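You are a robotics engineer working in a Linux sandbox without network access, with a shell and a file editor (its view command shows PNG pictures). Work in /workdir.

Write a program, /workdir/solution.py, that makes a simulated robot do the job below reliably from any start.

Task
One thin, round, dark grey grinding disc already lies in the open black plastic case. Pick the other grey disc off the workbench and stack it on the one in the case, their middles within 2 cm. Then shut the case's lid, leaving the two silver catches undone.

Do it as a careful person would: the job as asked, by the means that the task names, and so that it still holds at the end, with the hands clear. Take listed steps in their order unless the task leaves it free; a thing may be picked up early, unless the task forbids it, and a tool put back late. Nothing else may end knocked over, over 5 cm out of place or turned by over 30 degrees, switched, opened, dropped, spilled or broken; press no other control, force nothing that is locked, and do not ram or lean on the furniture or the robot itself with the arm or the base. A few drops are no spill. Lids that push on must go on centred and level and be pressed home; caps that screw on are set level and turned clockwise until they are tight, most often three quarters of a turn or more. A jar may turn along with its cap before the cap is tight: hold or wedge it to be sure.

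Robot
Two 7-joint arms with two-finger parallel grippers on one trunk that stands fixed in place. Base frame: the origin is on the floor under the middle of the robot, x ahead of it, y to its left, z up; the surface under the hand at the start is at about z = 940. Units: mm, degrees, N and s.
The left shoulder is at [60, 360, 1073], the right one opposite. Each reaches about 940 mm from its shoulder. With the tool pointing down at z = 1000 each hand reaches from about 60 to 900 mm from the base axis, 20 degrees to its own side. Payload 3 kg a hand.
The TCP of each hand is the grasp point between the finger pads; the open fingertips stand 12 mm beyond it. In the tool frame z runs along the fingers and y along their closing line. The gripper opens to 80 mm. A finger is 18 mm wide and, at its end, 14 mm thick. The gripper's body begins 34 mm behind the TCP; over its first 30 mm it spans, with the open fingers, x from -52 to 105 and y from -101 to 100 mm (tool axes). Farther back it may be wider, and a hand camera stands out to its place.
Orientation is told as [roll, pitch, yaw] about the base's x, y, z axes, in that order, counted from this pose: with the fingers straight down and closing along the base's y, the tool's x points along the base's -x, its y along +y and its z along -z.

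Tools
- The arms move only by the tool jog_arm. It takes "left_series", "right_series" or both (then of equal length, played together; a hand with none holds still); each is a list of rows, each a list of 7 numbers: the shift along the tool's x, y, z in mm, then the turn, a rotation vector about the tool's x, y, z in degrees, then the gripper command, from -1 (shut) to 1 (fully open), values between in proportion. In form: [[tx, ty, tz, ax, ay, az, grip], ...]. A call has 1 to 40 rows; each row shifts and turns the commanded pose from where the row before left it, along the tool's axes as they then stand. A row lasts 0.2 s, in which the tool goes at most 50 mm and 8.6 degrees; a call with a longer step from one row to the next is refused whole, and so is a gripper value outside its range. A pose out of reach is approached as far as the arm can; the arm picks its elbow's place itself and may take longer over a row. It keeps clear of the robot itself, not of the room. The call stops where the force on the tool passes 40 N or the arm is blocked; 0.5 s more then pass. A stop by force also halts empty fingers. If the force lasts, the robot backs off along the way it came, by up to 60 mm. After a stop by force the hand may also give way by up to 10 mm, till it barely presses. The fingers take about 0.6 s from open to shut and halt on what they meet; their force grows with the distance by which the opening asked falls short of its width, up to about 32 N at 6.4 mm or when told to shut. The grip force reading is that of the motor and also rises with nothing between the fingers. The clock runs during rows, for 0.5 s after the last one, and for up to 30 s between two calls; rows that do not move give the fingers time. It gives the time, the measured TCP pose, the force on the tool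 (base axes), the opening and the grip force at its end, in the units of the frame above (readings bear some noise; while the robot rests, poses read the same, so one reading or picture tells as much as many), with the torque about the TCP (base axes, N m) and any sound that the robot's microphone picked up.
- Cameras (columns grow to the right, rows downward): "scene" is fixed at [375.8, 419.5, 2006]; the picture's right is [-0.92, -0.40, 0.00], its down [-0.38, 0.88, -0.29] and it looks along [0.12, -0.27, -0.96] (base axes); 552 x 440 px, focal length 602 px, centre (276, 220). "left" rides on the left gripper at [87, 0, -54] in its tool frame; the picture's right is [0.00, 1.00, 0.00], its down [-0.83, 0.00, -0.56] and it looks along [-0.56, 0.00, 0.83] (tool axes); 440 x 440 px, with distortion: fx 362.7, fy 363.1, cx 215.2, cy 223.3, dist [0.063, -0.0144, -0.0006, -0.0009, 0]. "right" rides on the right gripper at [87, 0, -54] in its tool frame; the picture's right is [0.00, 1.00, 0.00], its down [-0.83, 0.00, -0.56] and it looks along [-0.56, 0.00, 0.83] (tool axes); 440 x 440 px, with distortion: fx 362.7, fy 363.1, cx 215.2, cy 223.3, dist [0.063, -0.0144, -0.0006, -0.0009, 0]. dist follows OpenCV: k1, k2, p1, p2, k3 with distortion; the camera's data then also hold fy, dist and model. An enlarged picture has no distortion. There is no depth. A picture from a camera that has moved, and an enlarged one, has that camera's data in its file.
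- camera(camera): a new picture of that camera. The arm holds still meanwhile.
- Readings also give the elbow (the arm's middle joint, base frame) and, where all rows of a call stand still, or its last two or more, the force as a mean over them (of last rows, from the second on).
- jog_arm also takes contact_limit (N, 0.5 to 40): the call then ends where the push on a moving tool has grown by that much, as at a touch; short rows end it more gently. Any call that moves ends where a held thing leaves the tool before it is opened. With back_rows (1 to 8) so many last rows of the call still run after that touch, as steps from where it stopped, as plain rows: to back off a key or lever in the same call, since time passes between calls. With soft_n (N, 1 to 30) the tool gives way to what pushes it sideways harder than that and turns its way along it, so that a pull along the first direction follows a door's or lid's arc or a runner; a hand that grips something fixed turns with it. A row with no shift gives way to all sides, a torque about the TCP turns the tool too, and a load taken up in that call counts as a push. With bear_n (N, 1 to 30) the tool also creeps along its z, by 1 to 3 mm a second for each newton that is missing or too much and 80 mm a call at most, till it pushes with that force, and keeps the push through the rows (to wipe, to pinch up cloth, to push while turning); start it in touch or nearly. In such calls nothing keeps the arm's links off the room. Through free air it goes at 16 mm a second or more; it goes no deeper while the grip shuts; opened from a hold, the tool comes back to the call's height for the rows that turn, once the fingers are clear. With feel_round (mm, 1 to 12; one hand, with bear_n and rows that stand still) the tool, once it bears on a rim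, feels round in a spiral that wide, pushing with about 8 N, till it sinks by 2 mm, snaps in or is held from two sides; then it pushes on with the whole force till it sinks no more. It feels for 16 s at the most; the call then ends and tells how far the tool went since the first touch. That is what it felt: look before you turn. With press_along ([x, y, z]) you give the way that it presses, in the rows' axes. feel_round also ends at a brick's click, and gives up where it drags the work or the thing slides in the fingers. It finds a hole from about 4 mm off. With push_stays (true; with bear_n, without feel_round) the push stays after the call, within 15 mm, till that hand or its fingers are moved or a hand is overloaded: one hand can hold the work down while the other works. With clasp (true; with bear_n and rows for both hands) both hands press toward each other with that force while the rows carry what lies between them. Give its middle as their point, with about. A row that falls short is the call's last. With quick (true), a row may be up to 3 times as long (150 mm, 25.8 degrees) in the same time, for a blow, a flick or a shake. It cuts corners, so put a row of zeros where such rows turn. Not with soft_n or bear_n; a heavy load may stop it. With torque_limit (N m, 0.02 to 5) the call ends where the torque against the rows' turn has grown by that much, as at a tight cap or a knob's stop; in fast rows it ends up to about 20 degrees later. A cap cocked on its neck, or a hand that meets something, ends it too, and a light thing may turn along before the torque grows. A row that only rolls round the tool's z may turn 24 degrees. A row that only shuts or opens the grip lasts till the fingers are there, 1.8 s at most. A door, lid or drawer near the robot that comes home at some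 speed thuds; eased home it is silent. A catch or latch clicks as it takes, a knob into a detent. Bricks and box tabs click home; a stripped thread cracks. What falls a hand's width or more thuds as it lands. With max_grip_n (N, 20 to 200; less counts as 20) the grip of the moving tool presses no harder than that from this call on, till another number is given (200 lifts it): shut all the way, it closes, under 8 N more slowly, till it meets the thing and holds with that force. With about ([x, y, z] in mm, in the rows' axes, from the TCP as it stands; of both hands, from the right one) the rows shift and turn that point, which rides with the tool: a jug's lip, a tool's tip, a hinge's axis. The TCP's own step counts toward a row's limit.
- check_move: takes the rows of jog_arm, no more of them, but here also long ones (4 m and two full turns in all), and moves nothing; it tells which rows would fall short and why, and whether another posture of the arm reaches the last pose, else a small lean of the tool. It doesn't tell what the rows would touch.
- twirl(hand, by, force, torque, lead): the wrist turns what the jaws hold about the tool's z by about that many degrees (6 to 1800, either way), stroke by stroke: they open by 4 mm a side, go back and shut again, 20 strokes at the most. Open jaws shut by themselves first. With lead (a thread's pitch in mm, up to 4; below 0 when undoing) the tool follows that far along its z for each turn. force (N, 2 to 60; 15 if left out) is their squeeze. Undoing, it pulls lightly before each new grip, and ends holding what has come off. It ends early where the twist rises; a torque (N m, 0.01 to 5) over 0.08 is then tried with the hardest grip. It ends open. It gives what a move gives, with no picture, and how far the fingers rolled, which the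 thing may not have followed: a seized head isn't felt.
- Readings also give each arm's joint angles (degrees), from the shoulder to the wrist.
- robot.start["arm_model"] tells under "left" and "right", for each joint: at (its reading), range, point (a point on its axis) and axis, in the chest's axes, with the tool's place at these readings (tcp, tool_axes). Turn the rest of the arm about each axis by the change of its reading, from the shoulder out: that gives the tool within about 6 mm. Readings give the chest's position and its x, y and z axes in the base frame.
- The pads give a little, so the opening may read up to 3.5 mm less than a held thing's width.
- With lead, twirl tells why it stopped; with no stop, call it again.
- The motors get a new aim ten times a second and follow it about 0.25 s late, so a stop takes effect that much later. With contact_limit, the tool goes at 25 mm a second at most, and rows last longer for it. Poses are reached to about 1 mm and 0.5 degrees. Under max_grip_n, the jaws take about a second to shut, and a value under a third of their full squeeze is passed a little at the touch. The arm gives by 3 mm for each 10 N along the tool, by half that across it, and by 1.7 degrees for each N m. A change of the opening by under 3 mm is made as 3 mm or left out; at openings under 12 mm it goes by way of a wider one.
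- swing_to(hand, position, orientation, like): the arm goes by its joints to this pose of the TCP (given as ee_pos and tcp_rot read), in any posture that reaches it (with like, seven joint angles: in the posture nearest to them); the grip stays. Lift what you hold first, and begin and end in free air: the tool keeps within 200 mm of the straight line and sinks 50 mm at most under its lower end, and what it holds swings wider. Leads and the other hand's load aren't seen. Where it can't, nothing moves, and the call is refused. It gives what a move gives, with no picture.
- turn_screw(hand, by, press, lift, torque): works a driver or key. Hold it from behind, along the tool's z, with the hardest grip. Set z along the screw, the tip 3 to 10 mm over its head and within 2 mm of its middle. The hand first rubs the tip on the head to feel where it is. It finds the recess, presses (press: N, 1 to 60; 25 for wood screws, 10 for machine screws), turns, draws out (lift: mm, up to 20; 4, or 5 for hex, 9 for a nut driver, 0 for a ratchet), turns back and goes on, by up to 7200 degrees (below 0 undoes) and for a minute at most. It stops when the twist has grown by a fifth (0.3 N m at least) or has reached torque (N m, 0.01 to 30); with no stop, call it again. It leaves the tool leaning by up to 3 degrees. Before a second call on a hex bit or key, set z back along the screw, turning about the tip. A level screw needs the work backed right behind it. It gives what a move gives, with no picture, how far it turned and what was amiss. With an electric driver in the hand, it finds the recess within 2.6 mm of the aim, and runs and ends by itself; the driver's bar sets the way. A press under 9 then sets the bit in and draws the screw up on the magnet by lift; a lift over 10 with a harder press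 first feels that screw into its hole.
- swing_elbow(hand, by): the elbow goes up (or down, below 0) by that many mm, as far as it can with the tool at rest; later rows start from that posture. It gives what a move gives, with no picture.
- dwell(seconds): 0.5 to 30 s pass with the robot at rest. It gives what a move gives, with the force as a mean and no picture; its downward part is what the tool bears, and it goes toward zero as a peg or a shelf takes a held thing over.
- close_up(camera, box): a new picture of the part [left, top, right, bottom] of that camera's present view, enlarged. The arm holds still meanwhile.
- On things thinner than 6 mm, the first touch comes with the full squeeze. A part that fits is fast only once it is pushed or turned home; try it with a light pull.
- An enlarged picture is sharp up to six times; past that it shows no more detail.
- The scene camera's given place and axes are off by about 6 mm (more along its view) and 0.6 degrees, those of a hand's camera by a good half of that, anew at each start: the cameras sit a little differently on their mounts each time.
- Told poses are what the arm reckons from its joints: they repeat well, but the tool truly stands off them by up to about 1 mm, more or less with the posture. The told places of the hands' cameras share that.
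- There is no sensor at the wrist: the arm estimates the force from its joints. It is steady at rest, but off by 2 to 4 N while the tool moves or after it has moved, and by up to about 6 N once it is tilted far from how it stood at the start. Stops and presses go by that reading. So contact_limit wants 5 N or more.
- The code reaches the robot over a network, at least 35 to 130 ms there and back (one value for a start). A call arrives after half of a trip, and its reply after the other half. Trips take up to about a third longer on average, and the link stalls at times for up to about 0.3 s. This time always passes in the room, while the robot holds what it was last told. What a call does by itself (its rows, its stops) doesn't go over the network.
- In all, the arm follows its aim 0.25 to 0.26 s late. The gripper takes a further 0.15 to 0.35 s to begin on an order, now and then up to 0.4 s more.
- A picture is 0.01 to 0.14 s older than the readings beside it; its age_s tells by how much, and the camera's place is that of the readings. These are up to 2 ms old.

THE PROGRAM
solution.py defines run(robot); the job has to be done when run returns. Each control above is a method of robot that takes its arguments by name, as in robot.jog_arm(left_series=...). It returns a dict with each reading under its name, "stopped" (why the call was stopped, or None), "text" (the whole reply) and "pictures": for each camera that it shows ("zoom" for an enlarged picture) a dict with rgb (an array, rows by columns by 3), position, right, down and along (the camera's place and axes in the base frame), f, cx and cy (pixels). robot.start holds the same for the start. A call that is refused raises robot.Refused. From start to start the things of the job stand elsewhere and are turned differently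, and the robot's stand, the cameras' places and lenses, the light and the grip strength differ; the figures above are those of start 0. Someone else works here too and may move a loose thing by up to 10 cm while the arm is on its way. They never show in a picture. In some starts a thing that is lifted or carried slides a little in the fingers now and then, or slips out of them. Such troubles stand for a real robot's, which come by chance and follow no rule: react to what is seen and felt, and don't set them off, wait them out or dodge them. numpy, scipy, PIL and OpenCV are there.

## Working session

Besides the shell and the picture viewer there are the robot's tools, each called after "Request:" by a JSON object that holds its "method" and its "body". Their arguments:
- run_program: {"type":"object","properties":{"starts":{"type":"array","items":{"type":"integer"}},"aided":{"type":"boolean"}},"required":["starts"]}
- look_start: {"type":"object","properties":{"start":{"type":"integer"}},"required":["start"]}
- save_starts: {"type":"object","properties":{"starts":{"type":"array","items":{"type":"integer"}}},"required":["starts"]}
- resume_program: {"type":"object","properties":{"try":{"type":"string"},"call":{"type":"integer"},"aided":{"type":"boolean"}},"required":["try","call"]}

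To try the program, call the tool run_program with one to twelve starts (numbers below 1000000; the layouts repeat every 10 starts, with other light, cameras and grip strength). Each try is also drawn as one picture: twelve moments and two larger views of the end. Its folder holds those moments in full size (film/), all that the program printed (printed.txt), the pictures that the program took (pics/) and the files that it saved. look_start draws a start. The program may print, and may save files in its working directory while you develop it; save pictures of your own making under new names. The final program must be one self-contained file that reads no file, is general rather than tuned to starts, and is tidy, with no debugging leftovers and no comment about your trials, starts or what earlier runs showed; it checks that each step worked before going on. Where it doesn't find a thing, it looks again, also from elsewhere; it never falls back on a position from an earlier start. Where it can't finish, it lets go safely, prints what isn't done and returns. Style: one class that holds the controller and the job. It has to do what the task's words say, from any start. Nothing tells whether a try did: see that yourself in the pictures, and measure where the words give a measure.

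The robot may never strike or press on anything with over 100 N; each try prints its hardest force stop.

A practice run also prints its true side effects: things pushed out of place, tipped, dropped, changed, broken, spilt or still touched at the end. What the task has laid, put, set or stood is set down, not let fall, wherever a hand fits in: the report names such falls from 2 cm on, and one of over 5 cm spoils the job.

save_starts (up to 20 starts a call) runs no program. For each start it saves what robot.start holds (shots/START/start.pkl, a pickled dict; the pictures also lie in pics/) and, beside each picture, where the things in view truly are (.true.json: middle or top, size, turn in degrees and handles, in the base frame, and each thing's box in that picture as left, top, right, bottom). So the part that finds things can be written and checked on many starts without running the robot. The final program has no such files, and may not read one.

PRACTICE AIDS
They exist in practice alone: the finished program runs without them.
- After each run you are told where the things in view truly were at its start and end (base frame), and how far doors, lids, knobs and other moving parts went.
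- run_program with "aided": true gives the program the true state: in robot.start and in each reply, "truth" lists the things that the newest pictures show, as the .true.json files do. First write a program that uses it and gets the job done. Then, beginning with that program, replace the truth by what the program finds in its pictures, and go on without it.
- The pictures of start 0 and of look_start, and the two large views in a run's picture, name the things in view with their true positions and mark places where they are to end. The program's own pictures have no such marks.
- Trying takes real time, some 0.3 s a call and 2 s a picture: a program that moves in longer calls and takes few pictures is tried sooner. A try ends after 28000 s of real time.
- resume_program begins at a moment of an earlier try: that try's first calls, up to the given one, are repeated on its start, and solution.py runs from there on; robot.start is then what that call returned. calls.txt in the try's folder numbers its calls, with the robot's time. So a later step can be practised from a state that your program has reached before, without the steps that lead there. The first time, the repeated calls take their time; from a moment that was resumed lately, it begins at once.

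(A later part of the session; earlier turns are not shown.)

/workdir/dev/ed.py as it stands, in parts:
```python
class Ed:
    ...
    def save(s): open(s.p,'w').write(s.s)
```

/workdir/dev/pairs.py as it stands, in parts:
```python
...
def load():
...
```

Request:
{"method": "run_program", "body": {"starts": [180,181,182,183,184,185,186,187], "aided": true}}

```text
start 180: the program ran to its end; ended at 103 s after 64 calls; force stops 0; side effects: none; picture: runs/030_start180/film.png
truly, at the start (base frame, mm): grinding disc middle [660.0, 464.0, 942.0], turned 163.0 degrees; grinding disc middle [495.0, 95.0, 946.0], turned 180.0 degrees; bit case lid middle [599.0, 117.0, 1054.0], turned to 110.0 degrees (shut 0.0, open 110.0); right catch of the bit case middle [408.0, 48.0, 970.0], turned to 70.0 degrees (shut 0.0, open 70.0); brown paper middle [412.0, -80.0, 941.0], its own corners [[446.0, 23.0, 940.0], [361.0, 16.0, 940.0], [378.0, -183.0, 940.0], [463.0, -176.0, 940.0]], 100% lying open; bit case middle [500.0, 135.0, 967.0], turned -100.0 degrees; rag middle [571.0, -297.0, 954.0], its own corners [[580.0, -276.0, 941.0], [488.0, -247.0, 941.0], [577.0, -405.0, 941.0], [700.0, -310.0, 941.0]], 27% lying open; grinding point middle [504.0, 165.0, 951.0], turned -10.0 degrees; left catch of the bit case middle [444.0, 248.0, 970.0], turned to 70.0 degrees (shut 0.0, open 70.0); grinding point middle [509.0, 194.0, 951.0], turned -10.0 degrees
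truly, at the end (base frame, mm): grinding disc middle [496.0, 94.0, 951.0], turned 170.0 degrees; bit case lid middle [499.0, 135.0, 1009.0], turned to -0.0 degrees (shut 0.0, open 110.0); bit case middle [500.0, 135.0, 967.0], turned -100.0 degrees; right catch of the bit case middle [408.0, 48.0, 970.0], turned to 70.0 degrees (shut 0.0, open 70.0); left catch of the bit case middle [444.0, 248.0, 970.0], turned to 70.0 degrees (shut 0.0, open 70.0); rag middle [571.0, -297.0, 954.0], its own corners [[580.0, -276.0, 941.0], [488.0, -247.0, 941.0], [577.0, -405.0, 941.0], [700.0, -310.0, 941.0]], 27% lying open; brown paper middle [412.0, -80.0, 941.0], its own corners [[446.0, 23.0, 940.0], [361.0, 16.0, 940.0], [378.0, -183.0, 940.0], [463.0, -176.0, 940.0]], 100% lying open; squeeze bottle middle [675.0, -570.0, 1060.0], turned 180.0 degrees
truly, parts that move: bit case lid turns from 0 (shut) to 110 (open) degrees: 110 at the start, -0 to 110 on the way, -0 at the end; right catch of the bit case turns from 0 (shut) to 70 (open) degrees: 70 at the start, 70 to 70 on the way, 70 at the end; left catch of the bit case turns from 0 (shut) to 70 (open) degrees: 70 at the start, 70 to 70 on the way, 70 at the end; radio volume knob turns from 0 (shut) to 270 (open) degrees: 0 at the start, 0 to 0 on the way, 0 at the end; radio tuning knob turns from 0 (shut) to 270 (open) degrees: 0 at the start, 0 to 0 on the way, 0 at the end
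calib True [-1.6 -0.6  2.9] case [501.1 133.9 -10.2] lower [496.7  94.3]
bench [ 96. 357.] -> [100. 353.] 
bench [100. 353.] -> [ 99. 353.] HELD [-1.   0.6] yaw -10
LOW [1. 6.]
insp [ -6.6   7.6  15.4  -0.1 -11.4] low [  2.8 -40.2] d(-9,8,14 t11) d(1,-39,6 t0) p(-1,32,11 t0 y1) p(-3,61,11 t0 y0)
incase True 24.5 58.0
insp [  4.2 -40.   12.9   0.    0. ] low [  2.8 -40.2] d(1,-39,6 t0) d(2,-40,11 t0) p(-1,31,11 t0 y2) p(-3,61,11 t0 y0)
Done: the disc is stacked and the lid is shut.

start 181: the program ran to its end; ended at 128 s after 79 calls; force stops 0; side effects: none; picture: runs/030_start181/film.png
truly, at the start (base frame, mm): grinding disc middle [598.0, 312.0, 942.0], turned 115.0 degrees; grinding disc middle [445.0, 95.0, 946.0], turned 180.0 degrees; bit case lid middle [549.0, 117.0, 1054.0], turned to 110.0 degrees (shut 0.0, open 110.0); left catch of the bit case middle [394.0, 248.0, 970.0], turned to 70.0 degrees (shut 0.0, open 70.0); right catch of the bit case middle [358.0, 48.0, 970.0], turned to 70.0 degrees (shut 0.0, open 70.0); grinding point middle [459.0, 194.0, 951.0], turned -10.0 degrees; grinding point middle [454.0, 165.0, 951.0], turned -10.0 degrees; bit case middle [450.0, 135.0, 967.0], turned -100.0 degrees; brown paper middle [362.0, -80.0, 941.0], its own corners [[396.0, 23.0, 940.0], [311.0, 16.0, 940.0], [328.0, -183.0, 940.0], [413.0, -176.0, 940.0]], 100% lying open
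truly, at the end (base frame, mm): grinding disc middle [445.0, 78.0, 951.0], turned 178.0 degrees; bit case lid middle [449.0, 135.0, 1009.0], turned to -0.0 degrees (shut 0.0, open 110.0); bit case middle [450.0, 135.0, 967.0], turned -100.0 degrees; left catch of the bit case middle [394.0, 248.0, 970.0], turned to 70.0 degrees (shut 0.0, open 70.0); right catch of the bit case middle [358.0, 48.0, 970.0], turned to 70.0 degrees (shut 0.0, open 70.0); brown paper middle [362.0, -80.0, 941.0], its own corners [[396.0, 23.0, 940.0], [311.0, 16.0, 940.0], [328.0, -183.0, 940.0], [413.0, -176.0, 940.0]], 100% lying open; rag middle [521.0, -297.0, 954.0], its own corners [[530.0, -276.0, 941.0], [438.0, -247.0, 941.0], [527.0, -405.0, 941.0], [650.0, -310.0, 941.0]], 27% lying open
truly, parts that move: bit case lid turns from 0 (shut) to 110 (open) degrees: 110 at the start, -0 to 110 on the way, -0 at the end; left catch of the bit case turns from 0 (shut) to 70 (open) degrees: 70 at the start, 70 to 70 on the way, 70 at the end; right catch of the bit case turns from 0 (shut) to 70 (open) degrees: 70 at the start, 70 to 70 on the way, 70 at the end; radio volume knob turns from 0 (shut) to 270 (open) degrees: 0 at the start, 0 to 0 on the way, 0 at the end; radio tuning knob turns from 0 (shut) to 270 (open) degrees: 0 at the start, 0 to 0 on the way, 0 at the end
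calib True [ 3.5 -0.5 -0.1] case [448.2 135.7 -10.1] lower [443.8  95.7]
bench [119. 200.] -> [115. 199.] HELD [ 0.8 -1.5] yaw -84
LOW [-3. 16.]
insp [ -7.3  26.3  14.9   6.3 -13.9] low [  3.2 -40.5] d(-6,26,14 t14) d(4,-41,6 t0) p(1,70,11 t0 y-21) p(4,30,11 t0 y-6)
drag [  3. -40.] [  3. -17.]
insp [ -6.9  26.2  15.2   6.4 -13.6] low [  6.7 -56.8] d(-6,26,14 t14) d(7,-57,6 t0) p(1,70,11 t0 y-21) p(4,30,11 t0 y-6)
incase True 25.5 58.0
insp [  7.9 -42.1  12.8   0.    0. ] low [  6.5 -57.7] d(7,-57,6 t0) d(8,-42,11 t0) p(1,70,11 t0 y-21) p(4,30,11 t0 y-6)
drag [  8. -42.] [ -1. -16.]
insp [  6.3 -57.4  12.8   0.    0. ] low [  6.5 -57.7] d(7,-57,11 t0) d(7,-57,6 t0) p(1,70,11 t0 y-21) p(4,30,11 t0 y-6)
Done: the disc is stacked and the lid is shut.

start 182: the program ran to its end; ended at 98 s after 63 calls; force stops 0; side effects: none; picture: runs/030_start182/film.png
truly, at the start (base frame, mm): grinding disc middle [750.0, 594.0, 942.0], turned -104.0 degrees; grinding disc middle [545.0, 145.0, 946.0], turned 180.0 degrees; bit case lid middle [649.0, 167.0, 1054.0], turned to 110.0 degrees (shut 0.0, open 110.0); right catch of the bit case middle [458.0, 98.0, 970.0], turned to 70.0 degrees (shut 0.0, open 70.0); brown paper middle [462.0, -30.0, 941.0], its own corners [[496.0, 73.0, 940.0], [411.0, 66.0, 940.0], [428.0, -133.0, 940.0], [513.0, -126.0, 940.0]], 100% lying open; bit case middle [550.0, 185.0, 967.0], turned -100.0 degrees; rag middle [621.0, -247.0, 954.0], its own corners [[630.0, -226.0, 941.0], [539.0, -197.0, 941.0], [627.0, -354.0, 941.0], [750.0, -260.0, 941.0]], 27% lying open; left catch of the bit case middle [494.0, 298.0, 970.0], turned to 70.0 degrees (shut 0.0, open 70.0); grinding point middle [554.0, 215.0,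 951.0], turned -10.0 degrees; grinding point middle [559.0, 244.0, 951.0], turned -10.0 degrees
truly, at the end (base frame, mm): grinding disc middle [545.0, 145.0, 951.0], turned -109.0 degrees; bit case lid middle [549.0, 185.0, 1009.0], turned to -0.0 degrees (shut 0.0, open 110.0); bit case middle [550.0, 185.0, 967.0], turned -100.0 degrees; right catch of the bit case middle [458.0, 98.0, 970.0], turned to 70.0 degrees (shut 0.0, open 70.0); left catch of the bit case middle [494.0, 298.0, 970.0], turned to 70.0 degrees (shut 0.0, open 70.0); brown paper middle [462.0, -30.0, 941.0], its own corners [[496.0, 73.0, 940.0], [411.0, 66.0, 940.0], [428.0, -133.0, 940.0], [513.0, -126.0, 940.0]], 100% lying open; rag middle [621.0, -247.0, 954.0], its own corners [[630.0, -226.0, 941.0], [539.0, -197.0, 941.0], [627.0, -354.0, 941.0], [750.0, -260.0, 941.0]], 27% lying open; squeeze bottle middle [725.0, -520.0, 1060.0], turned -180.0 degrees
truly, parts that move: bit case lid turns from 0 (shut) to 110 (open) degrees: 110 at the start, -0 to 110 on the way, -0 at the end; right catch of the bit case turns from 0 (shut) to 70 (open) degrees: 70 at the start, 70 to 70 on the way, 70 at the end; left catch of the bit case turns from 0 (shut) to 70 (open) degrees: 70 at the start, 70 to 70 on the way, 70 at the end; radio volume knob turns from 0 (shut) to 270 (open) degrees: 0 at the start, 0 to 0 on the way, 0 at the end; radio tuning knob turns from 0 (shut) to 270 (open) degrees: 0 at the start, 0 to 0 on the way, 0 at the end
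calib True [ 0.3 -0.9  0. ] case [549.  183.8  -9.5] lower [544.1 145.3]
bench [132. 428.] -> [129. 437.] 
bench [129. 437.] -> [124. 437.] HELD [-5.1  0.3] yaw -9
  t 40.4 at [ 38. 255.] 76.1  the held thing left the tool; the comma
LOW [-3. 28.]
bench [ 64. 306.] -> [ 64. 307.] HELD [-0.7  0.3] yaw -9
insp [  2.3 -38.7  12.6   0.    0. ] low [  1.5 -38.8] d(2,-39,11 t0) d(2,-39,6 t0) p(0,32,11 t0 y0) p(0,61,11 t0 y0)
Done: the disc is stacked and the lid is shut.

start 183: the program ran to its end; ended at 100 s after 65 calls; force stops 0; side effects: none; picture: runs/030_start183/film.png
truly, at the start (base frame, mm): grinding disc middle [588.0, 352.0, 942.0], turned -19.0 degrees; grinding disc middle [495.0, 45.0, 946.0], turned 180.0 degrees; bit case lid middle [599.0, 67.0, 1054.0], turned to 110.0 degrees (shut 0.0, open 110.0); right catch of the bit case middle [408.0, -2.0, 970.0], turned to 70.0 degrees (shut 0.0, open 70.0); left catch of the bit case middle [444.0, 198.0, 970.0], turned to 70.0 degrees (shut 0.0, open 70.0); brown paper middle [412.0, -130.0, 941.0], its own corners [[446.0, -27.0, 940.0], [361.0, -34.0, 940.0], [378.0, -233.0, 940.0], [463.0, -226.0, 940.0]], 100% lying open; bit case middle [500.0, 85.0, 967.0], turned -100.0 degrees; grinding point middle [509.0, 144.0, 951.0], turned -10.0 degrees; grinding point middle [504.0, 115.0, 951.0], turned -10.0 degrees
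truly, at the end (base frame, mm): grinding disc middle [497.0, 45.0, 951.0], turned -19.0 degrees; bit case lid middle [499.0, 85.0, 1009.0], turned to -0.0 degrees (shut 0.0, open 110.0); bit case middle [500.0, 85.0, 967.0], turned -100.0 degrees; left catch of the bit case middle [444.0, 198.0, 970.0], turned to 70.0 degrees (shut 0.0, open 70.0); right catch of the bit case middle [408.0, -2.0, 970.0], turned to 70.0 degrees (shut 0.0, open 70.0); brown paper middle [412.0, -130.0, 941.0], its own corners [[446.0, -27.0, 940.0], [361.0, -34.0, 940.0], [378.0, -233.0, 940.0], [463.0, -226.0, 940.0]], 100% lying open; rag middle [571.0, -347.0, 954.0], its own corners [[580.0, -326.0, 941.0], [489.0, -297.0, 941.0], [577.0, -454.0, 941.0], [700.0, -360.0, 941.0]], 27% lying open
truly, parts that move: bit case lid turns from 0 (shut) to 110 (open) degrees: 110 at the start, -0 to 110 on the way, -0 at the end; right catch of the bit case turns from 0 (shut) to 70 (open) degrees: 70 at the start, 70 to 70 on the way, 70 at the end; left catch of the bit case turns from 0 (shut) to 70 (open) degrees: 70 at the start, 70 to 70 on the way, 70 at the end; radio volume knob turns from 0 (shut) to 270 (open) degrees: 0 at the start, 0 to 0 on the way, 0 at the end; radio tuning knob turns from 0 (shut) to 270 (open) degrees: 0 at the start, 0 to 0 on the way, 0 at the end
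calib True [ 2.3  1.  -1.9] case [499.7  85.8 -10.3] lower [496.3  46.1]
bench [ 38. 275.] -> [ 42. 279.] 
bench [ 42. 279.] -> [ 43. 280.] HELD [0.2 1.3] yaw -10
LOW [ 3. 34.]
insp [  1.5  35.2  16.8   1.5 -13.5] low [  4.8 -40.1] d(-1,34,16 t11) d(3,-41,6 t0) p(-1,59,11 t0 y0) p(0,29,11 t0 y0)
incase True 26.0 58.2
insp [  5.8 -39.   13.6   0.    0. ] low [  4.8 -40.1] d(3,-41,6 t0) d(5,-41,11 t0) p(-1,59,11 t0 y0) p(0,30,11 t0 y-1)
Done: the disc is stacked and the lid is shut.

start 184: the program ran to its end; ended at 139 s after 92 calls; force stops 0; side effects: none; picture: runs/030_start184/film.png
truly, at the start (base frame, mm): grinding disc middle [521.0, 316.0, 942.0], turned 79.0 degrees; grinding disc middle [445.0, 95.0, 946.0], turned 180.0 degrees; bit case lid middle [549.0, 117.0, 1054.0], turned to 110.0 degrees (shut 0.0, open 110.0); right catch of the bit case middle [358.0, 48.0, 970.0], turned to 70.0 degrees (shut 0.0, open 70.0); left catch of the bit case middle [394.0, 248.0, 970.0], turned to 70.0 degrees (shut 0.0, open 70.0); bit case middle [450.0, 135.0, 967.0], turned -100.0 degrees; brown paper middle [362.0, -80.0, 941.0], its own corners [[396.0, 23.0, 940.0], [311.0, 16.0, 940.0], [328.0, -183.0, 940.0], [413.0, -176.0, 940.0]], 100% lying open; grinding point middle [454.0, 165.0, 951.0], turned -10.0 degrees; grinding point middle [459.0, 194.0, 951.0], turned -10.0 degrees; rag middle [521.0, -297.0, 954.0], its own corners [[530.0, -276.0, 941.0], [439.0, -247.0, 941.0], [527.0, -404.0, 941.0], [650.0, -310.0, 941.0]], 27% lying open
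truly, at the end (base frame, mm): grinding disc middle [446.0, 71.0, 951.0], turned 143.0 degrees; bit case lid middle [449.0, 132.0, 1009.0], turned to -0.0 degrees (shut 0.0, open 110.0); bit case middle [449.0, 132.0, 967.0], turned -100.0 degrees; right catch of the bit case middle [358.0, 44.0, 970.0], turned to 70.0 degrees (shut 0.0, open 70.0); left catch of the bit case middle [393.0, 245.0, 970.0], turned to 70.0 degrees (shut 0.0, open 70.0); rag middle [521.0, -297.0, 954.0], its own corners [[530.0, -276.0, 941.0], [439.0, -247.0, 941.0], [527.0, -404.0, 941.0], [650.0, -310.0, 941.0]], 27% lying open; brown paper middle [362.0, -80.0, 941.0], its own corners [[396.0, 23.0, 940.0], [311.0, 16.0, 940.0], [328.0, -183.0, 940.0], [413.0, -176.0, 940.0]], 100% lying open; squeeze bottle middle [625.0, -570.0, 1060.0], turned -180.0 degrees
truly, parts that move: bit case lid turns from 0 (shut) to 110 (open) degrees: 110 at the start, -0 to 110 on the way, -0 at the end; right catch of the bit case turns from 0 (shut) to 70 (open) degrees: 70 at the start, 70 to 70 on the way, 70 at the end; left catch of the bit case turns from 0 (shut) to 70 (open) degrees: 70 at the start, 70 to 70 on the way, 70 at the end; radio volume knob turns from 0 (shut) to 270 (open) degrees: 0 at the start, 0 to 0 on the way, 0 at the end; radio tuning knob turns from 0 (shut) to 270 (open) degrees: 0 at the start, 0 to 0 on the way, 0 at the end
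calib True [-1.6  0.4  0.2] case [450.8 134.5  -9.9] lower [446.7  95.4]
bench [ 40. 177.] -> [ 39. 192.] 
bench [ 39. 192.] -> [-10. 207.] 
bench [-10. 207.] -> [ -9. 208.] HELD [-1.   0.9] yaw -79
LOW [-2. 34.]
insp [ -7.9  23.9  14.7   6.  -12.4] low [  2.9 -38.9] d(-9,23,13 t13) d(1,-40,6 t0) p(-2,60,11 t0 y0) p(1,31,11 t0 y1)
drag [  3. -39.] [  4. -21.]
insp [ -8.1  24.   15.1   6.1 -11.7] low [  6.8 -59.3] d(-9,23,13 t13) d(6,-60,6 t0) p(-2,60,11 t0 y0) p(1,31,11 t0 y1)
incase True 24.1 58.0
insp [  7.7 -44.   13.1   0.    0. ] low [  7.  -61.6] d(5,-63,6 t0) d(6,-45,11 t0) p(-2,58,11 t0 y1) p(1,28,11 t0 y2)
drag [  8. -44.] [ -1. -18.]
insp [  7.  -62.1  13.7   0.    0. ] low [  7.  -61.6] d(5,-63,6 t0) d(6,-63,11 t0) p(-2,58,11 t0 y1) p(1,28,11 t0 y2)
Done: the disc is stacked and the lid is shut.

start 185: the program ran to its end; ended at 135 s after 84 calls; force stops 0; side effects: none; picture: runs/030_start185/film.png
truly, at the start (base frame, mm): grinding disc middle [713.0, 404.0, 942.0], turned 140.0 degrees; grinding disc middle [445.0, 145.0, 946.0], turned 180.0 degrees; bit case lid middle [549.0, 167.0, 1054.0], turned to 110.0 degrees (shut 0.0, open 110.0); left catch of the bit case middle [394.0, 298.0, 970.0], turned to 70.0 degrees (shut 0.0, open 70.0); right catch of the bit case middle [358.0, 98.0, 970.0], turned to 70.0 degrees (shut 0.0, open 70.0); grinding point middle [459.0, 244.0, 951.0], turned -10.0 degrees; brown paper middle [362.0, -30.0, 941.0], its own corners [[396.0, 73.0, 940.0], [311.0, 66.0, 940.0], [328.0, -133.0, 940.0], [413.0, -126.0, 940.0]], 100% lying open; grinding point middle [454.0, 215.0, 951.0], turned -10.0 degrees; bit case middle [450.0, 185.0, 967.0], turned -100.0 degrees
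truly, at the end (base frame, mm): grinding disc middle [442.0, 121.0, 951.0], turned 126.0 degrees; bit case lid middle [449.0, 184.0, 1009.0], turned to -0.0 degrees (shut 0.0, open 110.0); bit case middle [450.0, 184.0, 967.0], turned -100.0 degrees; left catch of the bit case middle [393.0, 298.0, 970.0], turned to 70.0 degrees (shut 0.0, open 70.0); right catch of the bit case middle [358.0, 97.0, 970.0], turned to 70.0 degrees (shut 0.0, open 70.0); brown paper middle [362.0, -30.0, 941.0], its own corners [[396.0, 73.0, 940.0], [311.0, 66.0, 940.0], [328.0, -133.0, 940.0], [413.0, -126.0, 940.0]], 100% lying open; rag middle [521.0, -247.0, 954.0], its own corners [[530.0, -226.0, 941.0], [439.0, -197.0, 941.0], [527.0, -354.0, 941.0], [650.0, -260.0, 941.0]], 27% lying open; squeeze bottle middle [625.0, -520.0, 1060.0], turned -180.0 degrees
truly, parts that move: bit case lid turns from 0 (shut) to 110 (open) degrees: 110 at the start, -0 to 110 on the way, -0 at the end; left catch of the bit case turns from 0 (shut) to 70 (open) degrees: 70 at the start, 70 to 70 on the way, 70 at the end; right catch of the bit case turns from 0 (shut) to 70 (open) degrees: 70 at the start, 70 to 70 on the way, 70 at the end; radio volume knob turns from 0 (shut) to 270 (open) degrees: 0 at the start, 0 to 0 on the way, 0 at the end; radio tuning knob turns from 0 (shut) to 270 (open) degrees: 0 at the start, 0 to 0 on the way, 0 at the end
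calib True [3.8 3.2 0.1] case [449.4 185.   -9.8] lower [445.2 146.4]
bench [230. 262.] -> [223. 262.] 
bench [223. 262.] -> [223. 261.] HELD [0.2 0.8] yaw -9
LOW [ 1. 16.]
insp [  1.6  20.9  16.1   8.9 -14.4] low [  2.8 -39.5] d(2,-40,6 t0) d(2,20,15 t16) p(-1,60,11 t0 y0) p(2,31,11 t0 y-3)
drag [  3. -40.] [  0. -25.]
insp [  1.3  21.1  17.2   8.3 -13.2] low [  3.1 -61.6] d(2,20,15 t16) d(3,-63,6 t0) p(-1,60,11 t0 y0) p(2,31,11 t0 y-3)
incase True 27.0 58.1
insp [  1.5 -41.5  13.7   0.    0. ] low [  3.9 -63. ] d(1,-43,11 t0) d(3,-63,6 t0) p(-1,60,11 t0 y0) p(2,32,11 t0 y-3)
drag [  2. -43.] [  2. -22.]
insp [  3.8 -63.   14.    0.    0. ] low [  3.9 -63. ] d(4,-64,11 t0) d(4,-64,6 t0) p(-1,60,11 t0 y0) p(2,32,11 t0 y-3)
Done: the disc is stacked and the lid is shut.

start 186: the program ran to its end; ended at 97 s after 65 calls; force stops 0; side effects: none; picture: runs/030_start186/film.png
truly, at the start (base frame, mm): grinding disc middle [528.0, 480.0, 942.0], turned -103.0 degrees; grinding disc middle [495.0, 95.0, 946.0], turned 180.0 degrees; bit case lid middle [599.0, 117.0, 1054.0], turned to 110.0 degrees (shut 0.0, open 110.0); right catch of the bit case middle [408.0, 48.0, 970.0], turned to 70.0 degrees (shut 0.0, open 70.0); bit case middle [500.0, 135.0, 967.0], turned -100.0 degrees; brown paper middle [412.0, -80.0, 941.0], its own corners [[446.0, 23.0, 940.0], [361.0, 16.0, 940.0], [378.0, -183.0, 940.0], [463.0, -176.0, 940.0]], 100% lying open; left catch of the bit case middle [444.0, 248.0, 970.0], turned to 70.0 degrees (shut 0.0, open 70.0); grinding point middle [504.0, 165.0, 951.0], turned -10.0 degrees; grinding point middle [509.0, 194.0, 951.0], turned -10.0 degrees
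truly, at the end (base frame, mm): grinding disc middle [494.0, 95.0, 951.0], turned -109.0 degrees; bit case lid middle [499.0, 135.0, 1009.0], turned to -0.0 degrees (shut 0.0, open 110.0); bit case middle [500.0, 135.0, 967.0], turned -100.0 degrees; right catch of the bit case middle [408.0, 48.0, 970.0], turned to 70.0 degrees (shut 0.0, open 70.0); left catch of the bit case middle [444.0, 248.0, 970.0], turned to 70.0 degrees (shut 0.0, open 70.0); brown paper middle [412.0, -80.0, 941.0], its own corners [[446.0, 23.0, 940.0], [361.0, 16.0, 940.0], [378.0, -183.0, 940.0], [463.0, -176.0, 940.0]], 100% lying open; rag middle [571.0, -297.0, 954.0], its own corners [[580.0, -276.0, 941.0], [488.0, -247.0, 941.0], [577.0, -405.0, 941.0], [700.0, -310.0, 941.0]], 27% lying open
truly, parts that move: bit case lid turns from 0 (shut) to 110 (open) degrees: 110 at the start, -0 to 110 on the way, -0 at the end; right catch of the bit case turns from 0 (shut) to 70 (open) degrees: 70 at the start, 70 to 70 on the way, 70 at the end; left catch of the bit case turns from 0 (shut) to 70 (open) degrees: 70 at the start, 70 to 70 on the way, 70 at the end; radio volume knob turns from 0 (shut) to 270 (open) degrees: 0 at the start, 0 to 0 on the way, 0 at the end; radio tuning knob turns from 0 (shut) to 270 (open) degrees: 0 at the start, 0 to 0 on the way, 0 at the end
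calib True [ 2.  -2.4 -3.5] case [502.4 133.2  -9.8] lower [497.5  94.2]
bench [-23. 335.] -> [-31. 346.] 
bench [-31. 346.] -> [-34. 345.] HELD [-2.2 -1. ] yaw -9
LOW [-4. 38.]
insp [ -8.   36.1  15.5   0.9 -12.4] low [  2.7 -39.2] d(-1,-39,6 t0) d(-11,37,14 t11) p(-3,32,11 t0 y2) p(-4,61,11 t0 y0)
incase True 25.6 58.1
insp [  1.9 -39.6  12.9   0.    0. ] low [  2.7 -39.2] d(-1,-39,6 t0) d(-2,-39,11 t0) p(-3,31,11 t0 y4) p(-4,59,11 t0 y1)
Done: the disc is stacked and the lid is shut.

start 187: the program ran to its end; ended at 137 s after 83 calls; force stops 0; side effects: none; picture: runs/030_start187/film.png
truly, at the start (base frame, mm): grinding disc middle [803.0, 317.0, 942.0], turned 131.0 degrees; grinding disc middle [545.0, 95.0, 946.0], turned 180.0 degrees; bit case lid middle [649.0, 117.0, 1054.0], turned to 110.0 degrees (shut 0.0, open 110.0); left catch of the bit case middle [494.0, 248.0, 970.0], turned to 70.0 degrees (shut 0.0, open 70.0); right catch of the bit case middle [458.0, 48.0, 970.0], turned to 70.0 degrees (shut 0.0, open 70.0); brown paper middle [462.0, -80.0, 941.0], its own corners [[496.0, 23.0, 940.0], [411.0, 16.0, 940.0], [428.0, -184.0, 940.0], [513.0, -176.0, 940.0]], 100% lying open; grinding point middle [559.0, 194.0, 951.0], turned -10.0 degrees; bit case middle [550.0, 135.0, 967.0], turned -100.0 degrees; grinding point middle [554.0, 165.0, 951.0], turned -10.0 degrees; rag middle [621.0, -297.0, 954.0], its own corners [[630.0, -276.0, 941.0], [538.0, -247.0, 941.0], [627.0, -405.0, 941.0], [750.0, -310.0, 941.0]], 27% lying open
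truly, at the end (base frame, mm): grinding disc middle [545.0, 70.0, 951.0], turned 126.0 degrees; bit case lid middle [549.0, 134.0, 1009.0], turned to -0.0 degrees (shut 0.0, open 110.0); bit case middle [550.0, 134.0, 967.0], turned -100.0 degrees; right catch of the bit case middle [458.0, 47.0, 970.0], turned to 70.0 degrees (shut 0.0, open 70.0); left catch of the bit case middle [494.0, 248.0, 970.0], turned to 70.0 degrees (shut 0.0, open 70.0); brown paper middle [462.0, -80.0, 941.0], its own corners [[496.0, 23.0, 940.0], [411.0, 16.0, 940.0], [428.0, -184.0, 940.0], [513.0, -176.0, 940.0]], 100% lying open; rag middle [621.0, -297.0, 954.0], its own corners [[630.0, -276.0, 941.0], [538.0, -247.0, 941.0], [627.0, -405.0, 941.0], [750.0, -310.0, 941.0]], 27% lying open; squeeze bottle middle [725.0, -570.0, 1060.0], turned 180.0 degrees
truly, parts that move: bit case lid turns from 0 (shut) to 110 (open) degrees: 110 at the start, -0 to 110 on the way, -0 at the end; left catch of the bit case turns from 0 (shut) to 70 (open) degrees: 70 at the start, 70 to 70 on the way, 70 at the end; right catch of the bit case turns from 0 (shut) to 70 (open) degrees: 70 at the start, 70 to 70 on the way, 70 at the end; radio volume knob turns from 0 (shut) to 270 (open) degrees: 0 at the start, 0 to 0 on the way, 0 at the end; radio tuning knob turns from 0 (shut) to 270 (open) degrees: 0 at the start, 0 to 0 on the way, 0 at the end
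calib True [ 2.3 -2.2 -2.7] case [552.  133.9 -10.1] lower [546.9  95.1]
bench [225. 224.] -> [217. 224.] 
bench [217. 224.] -> [218. 225.] HELD [0.2 0.7] yaw -10
LOW [-2. 18.]
insp [ -4.8  19.7  15.7   7.  -13.2] low [  2.3 -40.2] d(-7,20,14 t14) d(0,-40,6 t0) p(-3,31,11 t0 y0) p(-4,60,11 t0 y0)
drag [  2. -40.] [  3. -24.]
insp [ -4.8  20.   15.6   6.3 -13.8] low [  5.4 -63.4] d(-7,20,14 t14) d(3,-64,6 t0) p(-3,31,11 t0 y0) p(-4,60,11 t0 y0)
incase True 24.6 58.4
insp [  4.8 -41.2  13.8   0.    0. ] low [  5.2 -63.9] d(3,-42,11 t0) d(3,-64,6 t0) p(-2,32,11 t0 y0) p(-4,60,11 t0 y0)
drag [  5. -44.] [  0. -23.]
insp [  5.6 -63.3  14.5   0.    0. ] low [  5.2 -63.9] d(3,-64,6 t0) d(4,-64,11 t0) p(-2,32,11 t0 y0) p(-4,60,11 t0 y0)
Done: the disc is stacked and the lid is shut.
```

```bash
cd /workdir && ls runs | wc -l; ls runs/030_start182; grep -l "left the tool" runs/*/calls.txt runs/*/printed.txt 2>/dev/null | wc -l; grep -c "left the tool" runs/*/printed.txt | grep -v ":0"; grep -il "tipped" -r runs --include=*.txt --include=*.json | head; grep -l "t1[0-9][0-9]" runs/*/printed.txt; head -c 1500 runs/030_start182/calls.txt
```

```text
105
calls.txt
film
film.png
pics
printed.txt
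shots.pkl
solution.py
18
runs/004_start0/printed.txt:1
runs/005_start0/printed.txt:2
runs/005_start1/printed.txt:1
runs/005_start10/printed.txt:3
runs/006_start0/printed.txt:4
runs/006_start8/printed.txt:5
runs/011_start9/printed.txt:1
runs/012_start103/printed.txt:1
runs/012_start108/printed.txt:1
runs/018_start131/printed.txt:1
runs/019_start140/printed.txt:3
runs/023_start200/printed.txt:1
runs/023_start205/printed.txt:1
runs/026_start158/printed.txt:2
runs/027_start161/printed.txt:1
runs/027_start166/printed.txt:1
runs/029_start173/printed.txt:1
runs/030_start182/printed.txt:1
runs/019_start142/printed.txt
runs/019_start149/printed.txt
runs/027_start161/printed.txt
1 1.8 s jog_arm
2 1.8 s camera
3 3.5 s camera
4 4.0 s close_up
5 6.0 s jog_arm
6 7.4 s jog_arm
7 7.4 s camera
8 8.5 s jog_arm
9 10.7 s jog_arm
10 12.1 s jog_arm
11 12.1 s camera
12 13.1 s jog_arm
13 15.3 s jog_arm
14 15.4 s camera
15 19.3 s swing_to
16 20.6 s swing_to
17 23.6 s jog_arm
18 25.4 s swing_to
19 27.6 s jog_arm
20 27.7 s camera
21 28.6 s jog_arm
22 28.6 s camera
23 30.9 s jog_arm
24 30.9 s camera
25 32.6 s jog_arm
26 36.3 s jog_arm
27 38.2 s jog_arm
28 38.3 s camera
29 40.4 s jog_arm
30 42.0 s jog_arm
31 43.0 s jog_arm
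32 44.4 s jog_arm
33 44.4 s camera
34 45.8 s jog_arm
35 45.8 s camera
36 47.9 s jog_arm
37 48.0 s camera
38 49.7 s jog_arm
39 52.9 s jog_arm
40 54.8 s jog_arm
41 54.9 s camera
42 58.7 s jog_arm
43 60.2 s jog_arm
44 61.0 s jog_arm
45 62.6 s jog_arm
46 64.1 s jog_arm
47 65.5 s jog_arm
48 66.6 s jog_arm
49 66.7 s camera
50 68.1 s jog_arm
51 68.2 s camera
52 70.9 s jog_arm
53 71.0 s camera
54 74.0 s jog_arm
55 76.0 s jog_arm
56 78.0 s jog_arm
57 86.9 s jog_arm
58 89.0 s jog_arm
59 93.7 s jog_arm
60 95.9 s jog_arm
61 97.5 s jog_arm
62 98.3 s jog_arm
63 98.3 s camera
```

```bash
cd /workdir && for r in 019_start142 019_start149 027_start161; do echo == $r; cut -c1-170 runs/$r/printed.txt | head -14; done; ls runs/027_start161/pics | head -50; cat dev/mk.py
```

```text
== 019_start142
calib True [ 4.8  2.3 -9.2] case [550.9 185.8  -9.9] lower [545.5 147.6]
bench [133. 448.] -> [127. 438.] 
bench [127. 438.] -> [126. 438.] HELD [-1.3  0. ] yaw -9
DROP 71 d(1,-41,6 t0) d(2,151,2 t180) p(-2,29,11 t0 y0) p(-2,59,11 t0 y0)
insp None low [  1.3 -38.6] d(1,-41,6 t0) d(2,151,2 t180) p(-2,29,11 t0 y0) p(-2,59,11 t0 y0)
search d(1,-41,6 t0) d(2,151,2 t180) p(-2,29,11 t0 y0) p(-2,59,11 t0 y0)
bench [ 10. 161.] -> [  3. 153.] 
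drag [ 20. 115.] d(1,-41,6 t0) d(2,151,2 t180) p(-2,29,11 t0 y0) p(-2,59,11 t0 y0) => d(1,-41,6 t0) d(3,265,2 t180) p(-2,29,11 t0 y0) p(-2,59,11 t0 y0)
bench [  2. 153.] -> [  2. 267.] 
bench [  2. 267.] -> [  2. 268.] HELD [-1.6  1.4] yaw -10
insp [  3.6 -38.6  14.    0.    0. ] low [  3.6 -38.6] d(2,-41,6 t0) d(3,-41,11 t180) p(-2,29,11 t0 y0) p(-2,59,11 t0 y0)
Done: the disc is stacked and the lid is shut.
== 019_start149
calib True [ 1.4 -1.6  0.4] case [451.1 186.2 -10.3] lower [445.3 147.4]
search d(-46,465,2 t0) d(1,-42,6 t0) p(-2,29,11 t0 y0) p(-3,58,11 t0 y0)
bench [-44. 467.] -> [-49. 468.] HELD [-1.9  1.6] yaw -10
DROP 16 d(-1,34,16 t169) d(1,-42,6 t0) p(-1,56,11 t0 y-7) p(-2,27,11 t0 y-1)
insp [ -1.   35.3  17.3   0.7 -13.1] low [  1.8 -39.2] d(-1,34,16 t169) d(1,-42,6 t0) p(-1,56,11 t0 y-7) p(-2,27,11 t0 y-1)
incase True 24.9 58.5
insp [  1.4 -37.6  14.    0.    0. ] low [  1.4 -37.6] d(1,-40,11 t180) d(1,-42,6 t0) p(-1,28,11 t0 y-2) p(-1,57,11 t0 y-7)
Done: the disc is stacked and the lid is shut.
== 027_start161
calib True [-5.8 -1.   2.2] case [449.5 133.1  -9.6] lower [444.   93.8]
bench [128. 198.] -> [116. 200.] 
bench [116. 200.] -> [136. 251.] 
bench [136. 251.] -> [136. 250.] HELD [-0.6 -1.3] yaw -9
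put -20   d(1,-40,6 t0) d(2,-20,11 t0) p(0,29,11 t0 y-1) p(1,60,11 t0 y-1)
   d(1,-41,6 t0) d(2,-36,11 t0) p(0,29,11 t0 y-1) p(1,60,11 t0 y-1)
incase True 21.4 58.3
put -10   d(1,-40,6 t0) d(4,-10,11 t9) p(0,29,11 t0 y-1) p(1,60,11 t0 y-1)
   d(1,-40,6 t0) d(2,-37,11 t0) p(0,29,11 t0 y-1) p(1,60,11 t0 y-1)
incase True 21.6 58.3
put -3   d(1,-41,6 t0) d(7,-4,10 t8) p(0,32,11 t0 y-1) p(1,60,11 t0 y-1)
   d(1,-41,6 t0) d(3,-37,11 t0) p(0,32,11 t0 y-1) p(1,60,11 t0 y-1)
incase True 22.5 58.3
  t 160.6 at [1. 5.] 41.8  the held thing left the tool; the comma
000_left.json
000_left.png
000_right.json
000_right.png
000_scene.json
000_scene.png
002_scene.json
002_scene.png
003_scene.json
003_scene.png
004_zoom.json
004_zoom.png
007_left.json
007_left.png
012_left.json
012_left.png
015_left.json
015_left.png
022_left.json
022_left.png
024_left.json
024_left.png
026_left.json
026_left.png
029_left.json
029_left.png
038_left.json
038_left.png
040_left.json
040_left.png
046_left.json
046_left.png
054_left.json
054_left.png
057_left.json
057_left.png
068_left.json
068_left.png
071_left.json
071_left.png
085_left.json
085_left.png
087_left.json
087_left.png
099_left.json
099_left.png
101_left.json
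101_left.png
114_left.json
114_left.png
import sys,numpy as np
from PIL import Image
out,cols,scale=sys.argv[1],int(sys.argv[2]),float(sys.argv[3])
ims=[]
for f in sys.argv[4:]:
    flip=f.endswith('@')
    im=Image.open(f.rstrip('@')).convert('RGB')
    if flip: im=im.rotate(180)
    ims.append(im.resize((int(im.width*scale),int(im.height*scale)),Image.LANCZOS))
w=max(i.width for i in ims);h=max(i.height for i in ims)
M=Image.new('RGB',(w*cols,h*((len(ims)+cols-1)//cols)))
for k,i in enumerate(ims): M.paste(i,(k%cols*w,k//cols*h))
M.save(out)
```

```bash
cd /workdir && ls runs/019_start142/pics | grep left.png | tr '\n' ' '; python - <<'E'
import pickle,numpy as np
sh=pickle.load(open('runs/019_start142/shots.pkl','rb'))
for i,s in enumerate(sh): print(i,s['cam'],np.round(s['pic']['position']))
E
```

```text
000_left.png 009_left.png 011_left.png 013_left.png 020_left.png 022_left.png 024_left.png 030_left.png 036_left.png 037_left.png 039_left.png 042_left.png 045_left.png 054_left.png 056_left.png 066_left.png 067_left.png 071_left.png 076_left.png 078_left.png 083_left.png 093_left.png 095_left.png 098_left.png 112_left.png 0 scene [ 458.  272. 2071.]
1 scene [ 458.  272. 2071.]
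2 zoom [ 458.  272. 2071.]
3 left [ 457.  215. 1162.]
4 left [ 445.  110. 1162.]
5 left [ 457.  215. 1242.]
6 left [ 675.  621. 1107.]
7 left [ 666.  612. 1107.]
8 left [ 666.  611. 1031.]
9 left [ 666.  612. 1004.]
10 left [ 463.  178. 1108.]
11 left [ 463.  178. 1108.]
12 left [ 459.  158. 1162.]
13 left [ 474.  246. 1162.]
14 left [ 466.  202. 1242.]
15 scene [ 458.  272. 2071.]
16 zoom [ 458.  272. 2071.]
17 left [ 609.  454. 1108.]
18 left [ 602.  454. 1107.]
19 left [ 618.  560. 1079.]
20 left [ 618.  560. 1079.]
21 left [ 446.  205. 1242.]
22 left [ 515.  466. 1107.]
23 left [ 516.  464. 1031.]
24 left [ 516.  464. 1004.]
25 left [ 459.  158. 1162.]
26 left [ 474.  247. 1164.]
27 left [ 446.  206. 1242.]
28 left [ 447.  205. 1242.]
```

```bash
cd /workdir && python - <<'E'
import pickle,numpy as np
from PIL import Image
sh=pickle.load(open('runs/019_start142/shots.pkl','rb'))
ims=[sh[i]['pic']['rgb'] for i in (8,9,12,23,24,25)]
Image.fromarray(np.vstack([np.hstack(ims[:3]),np.hstack(ims[3:])]).astype('uint8')).save('dev/v.png')
E
```

```text
(no output)
```

View /workdir/dev/v.png

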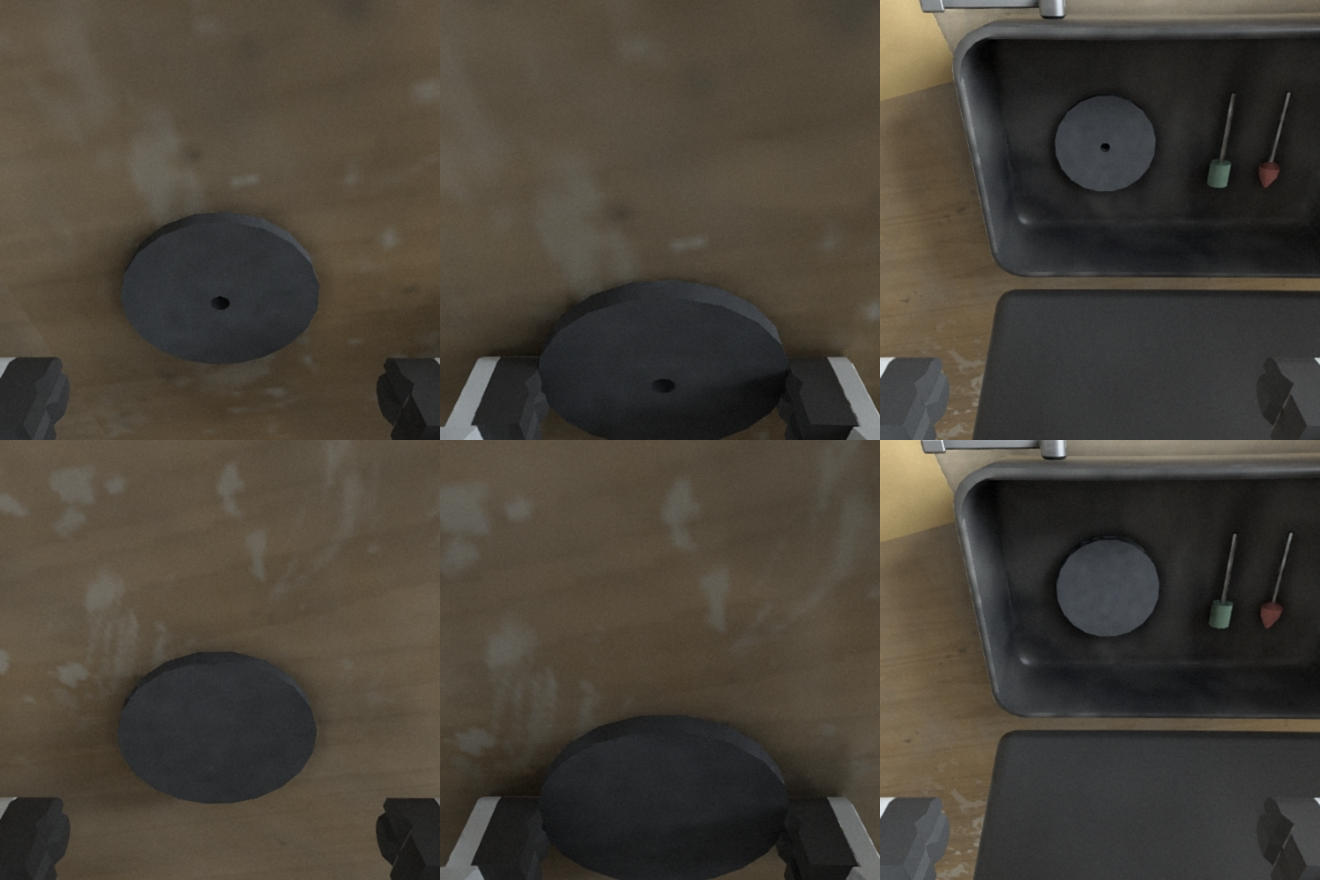

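View /workdir/runs/030_start182/film.png

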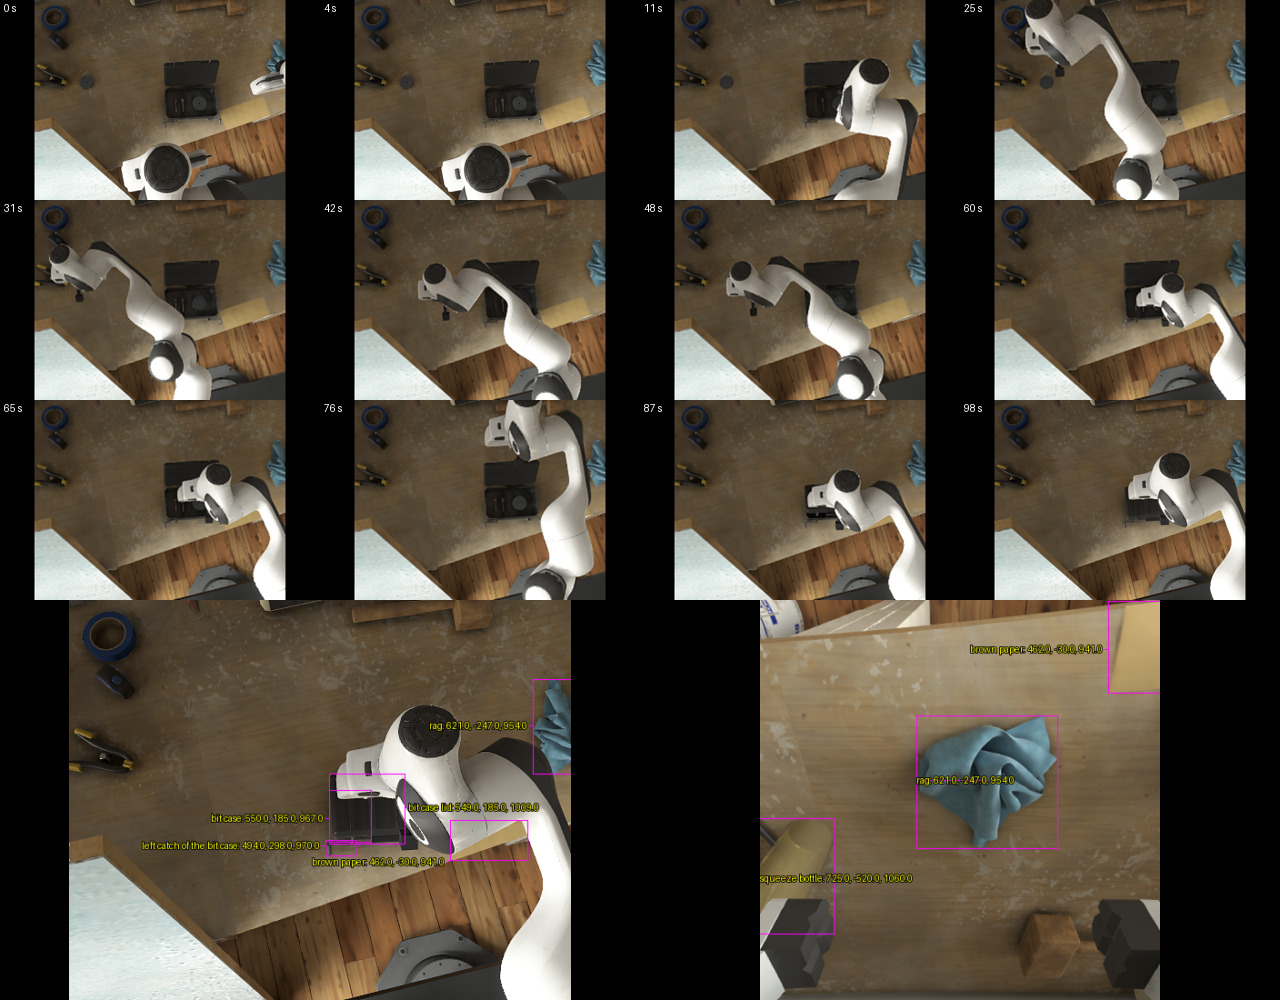

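```bash
cd /workdir && python - <<'E'
import pickle,glob,numpy as np
f=sorted(glob.glob('shots/*/start.pkl'))[0]
s=pickle.load(open(f,'rb'))
for h in ('left','right'):
    m=s['arm_model'][h]; print(h, np.round(m['range']).tolist(), np.round(m['point'][0]), np.round(m['axis'][0],2))
E
```

```text
left [[-164.0, 164.0], [-99.0, 99.0], [-164.0, 164.0], [6.0, 174.0], [-164.0, 164.0], [-33.0, 179.0], [-209.0, 119.0]] [ 60. 360.   0.] [ 0.  0. -1.]
right [[-164.0, 164.0], [-99.0, 99.0], [-164.0, 164.0], [6.0, 174.0], [-164.0, 164.0], [-33.0, 179.0], [-209.0, 119.0]] [  60. -360.    0.] [0. 0. 1.]
```

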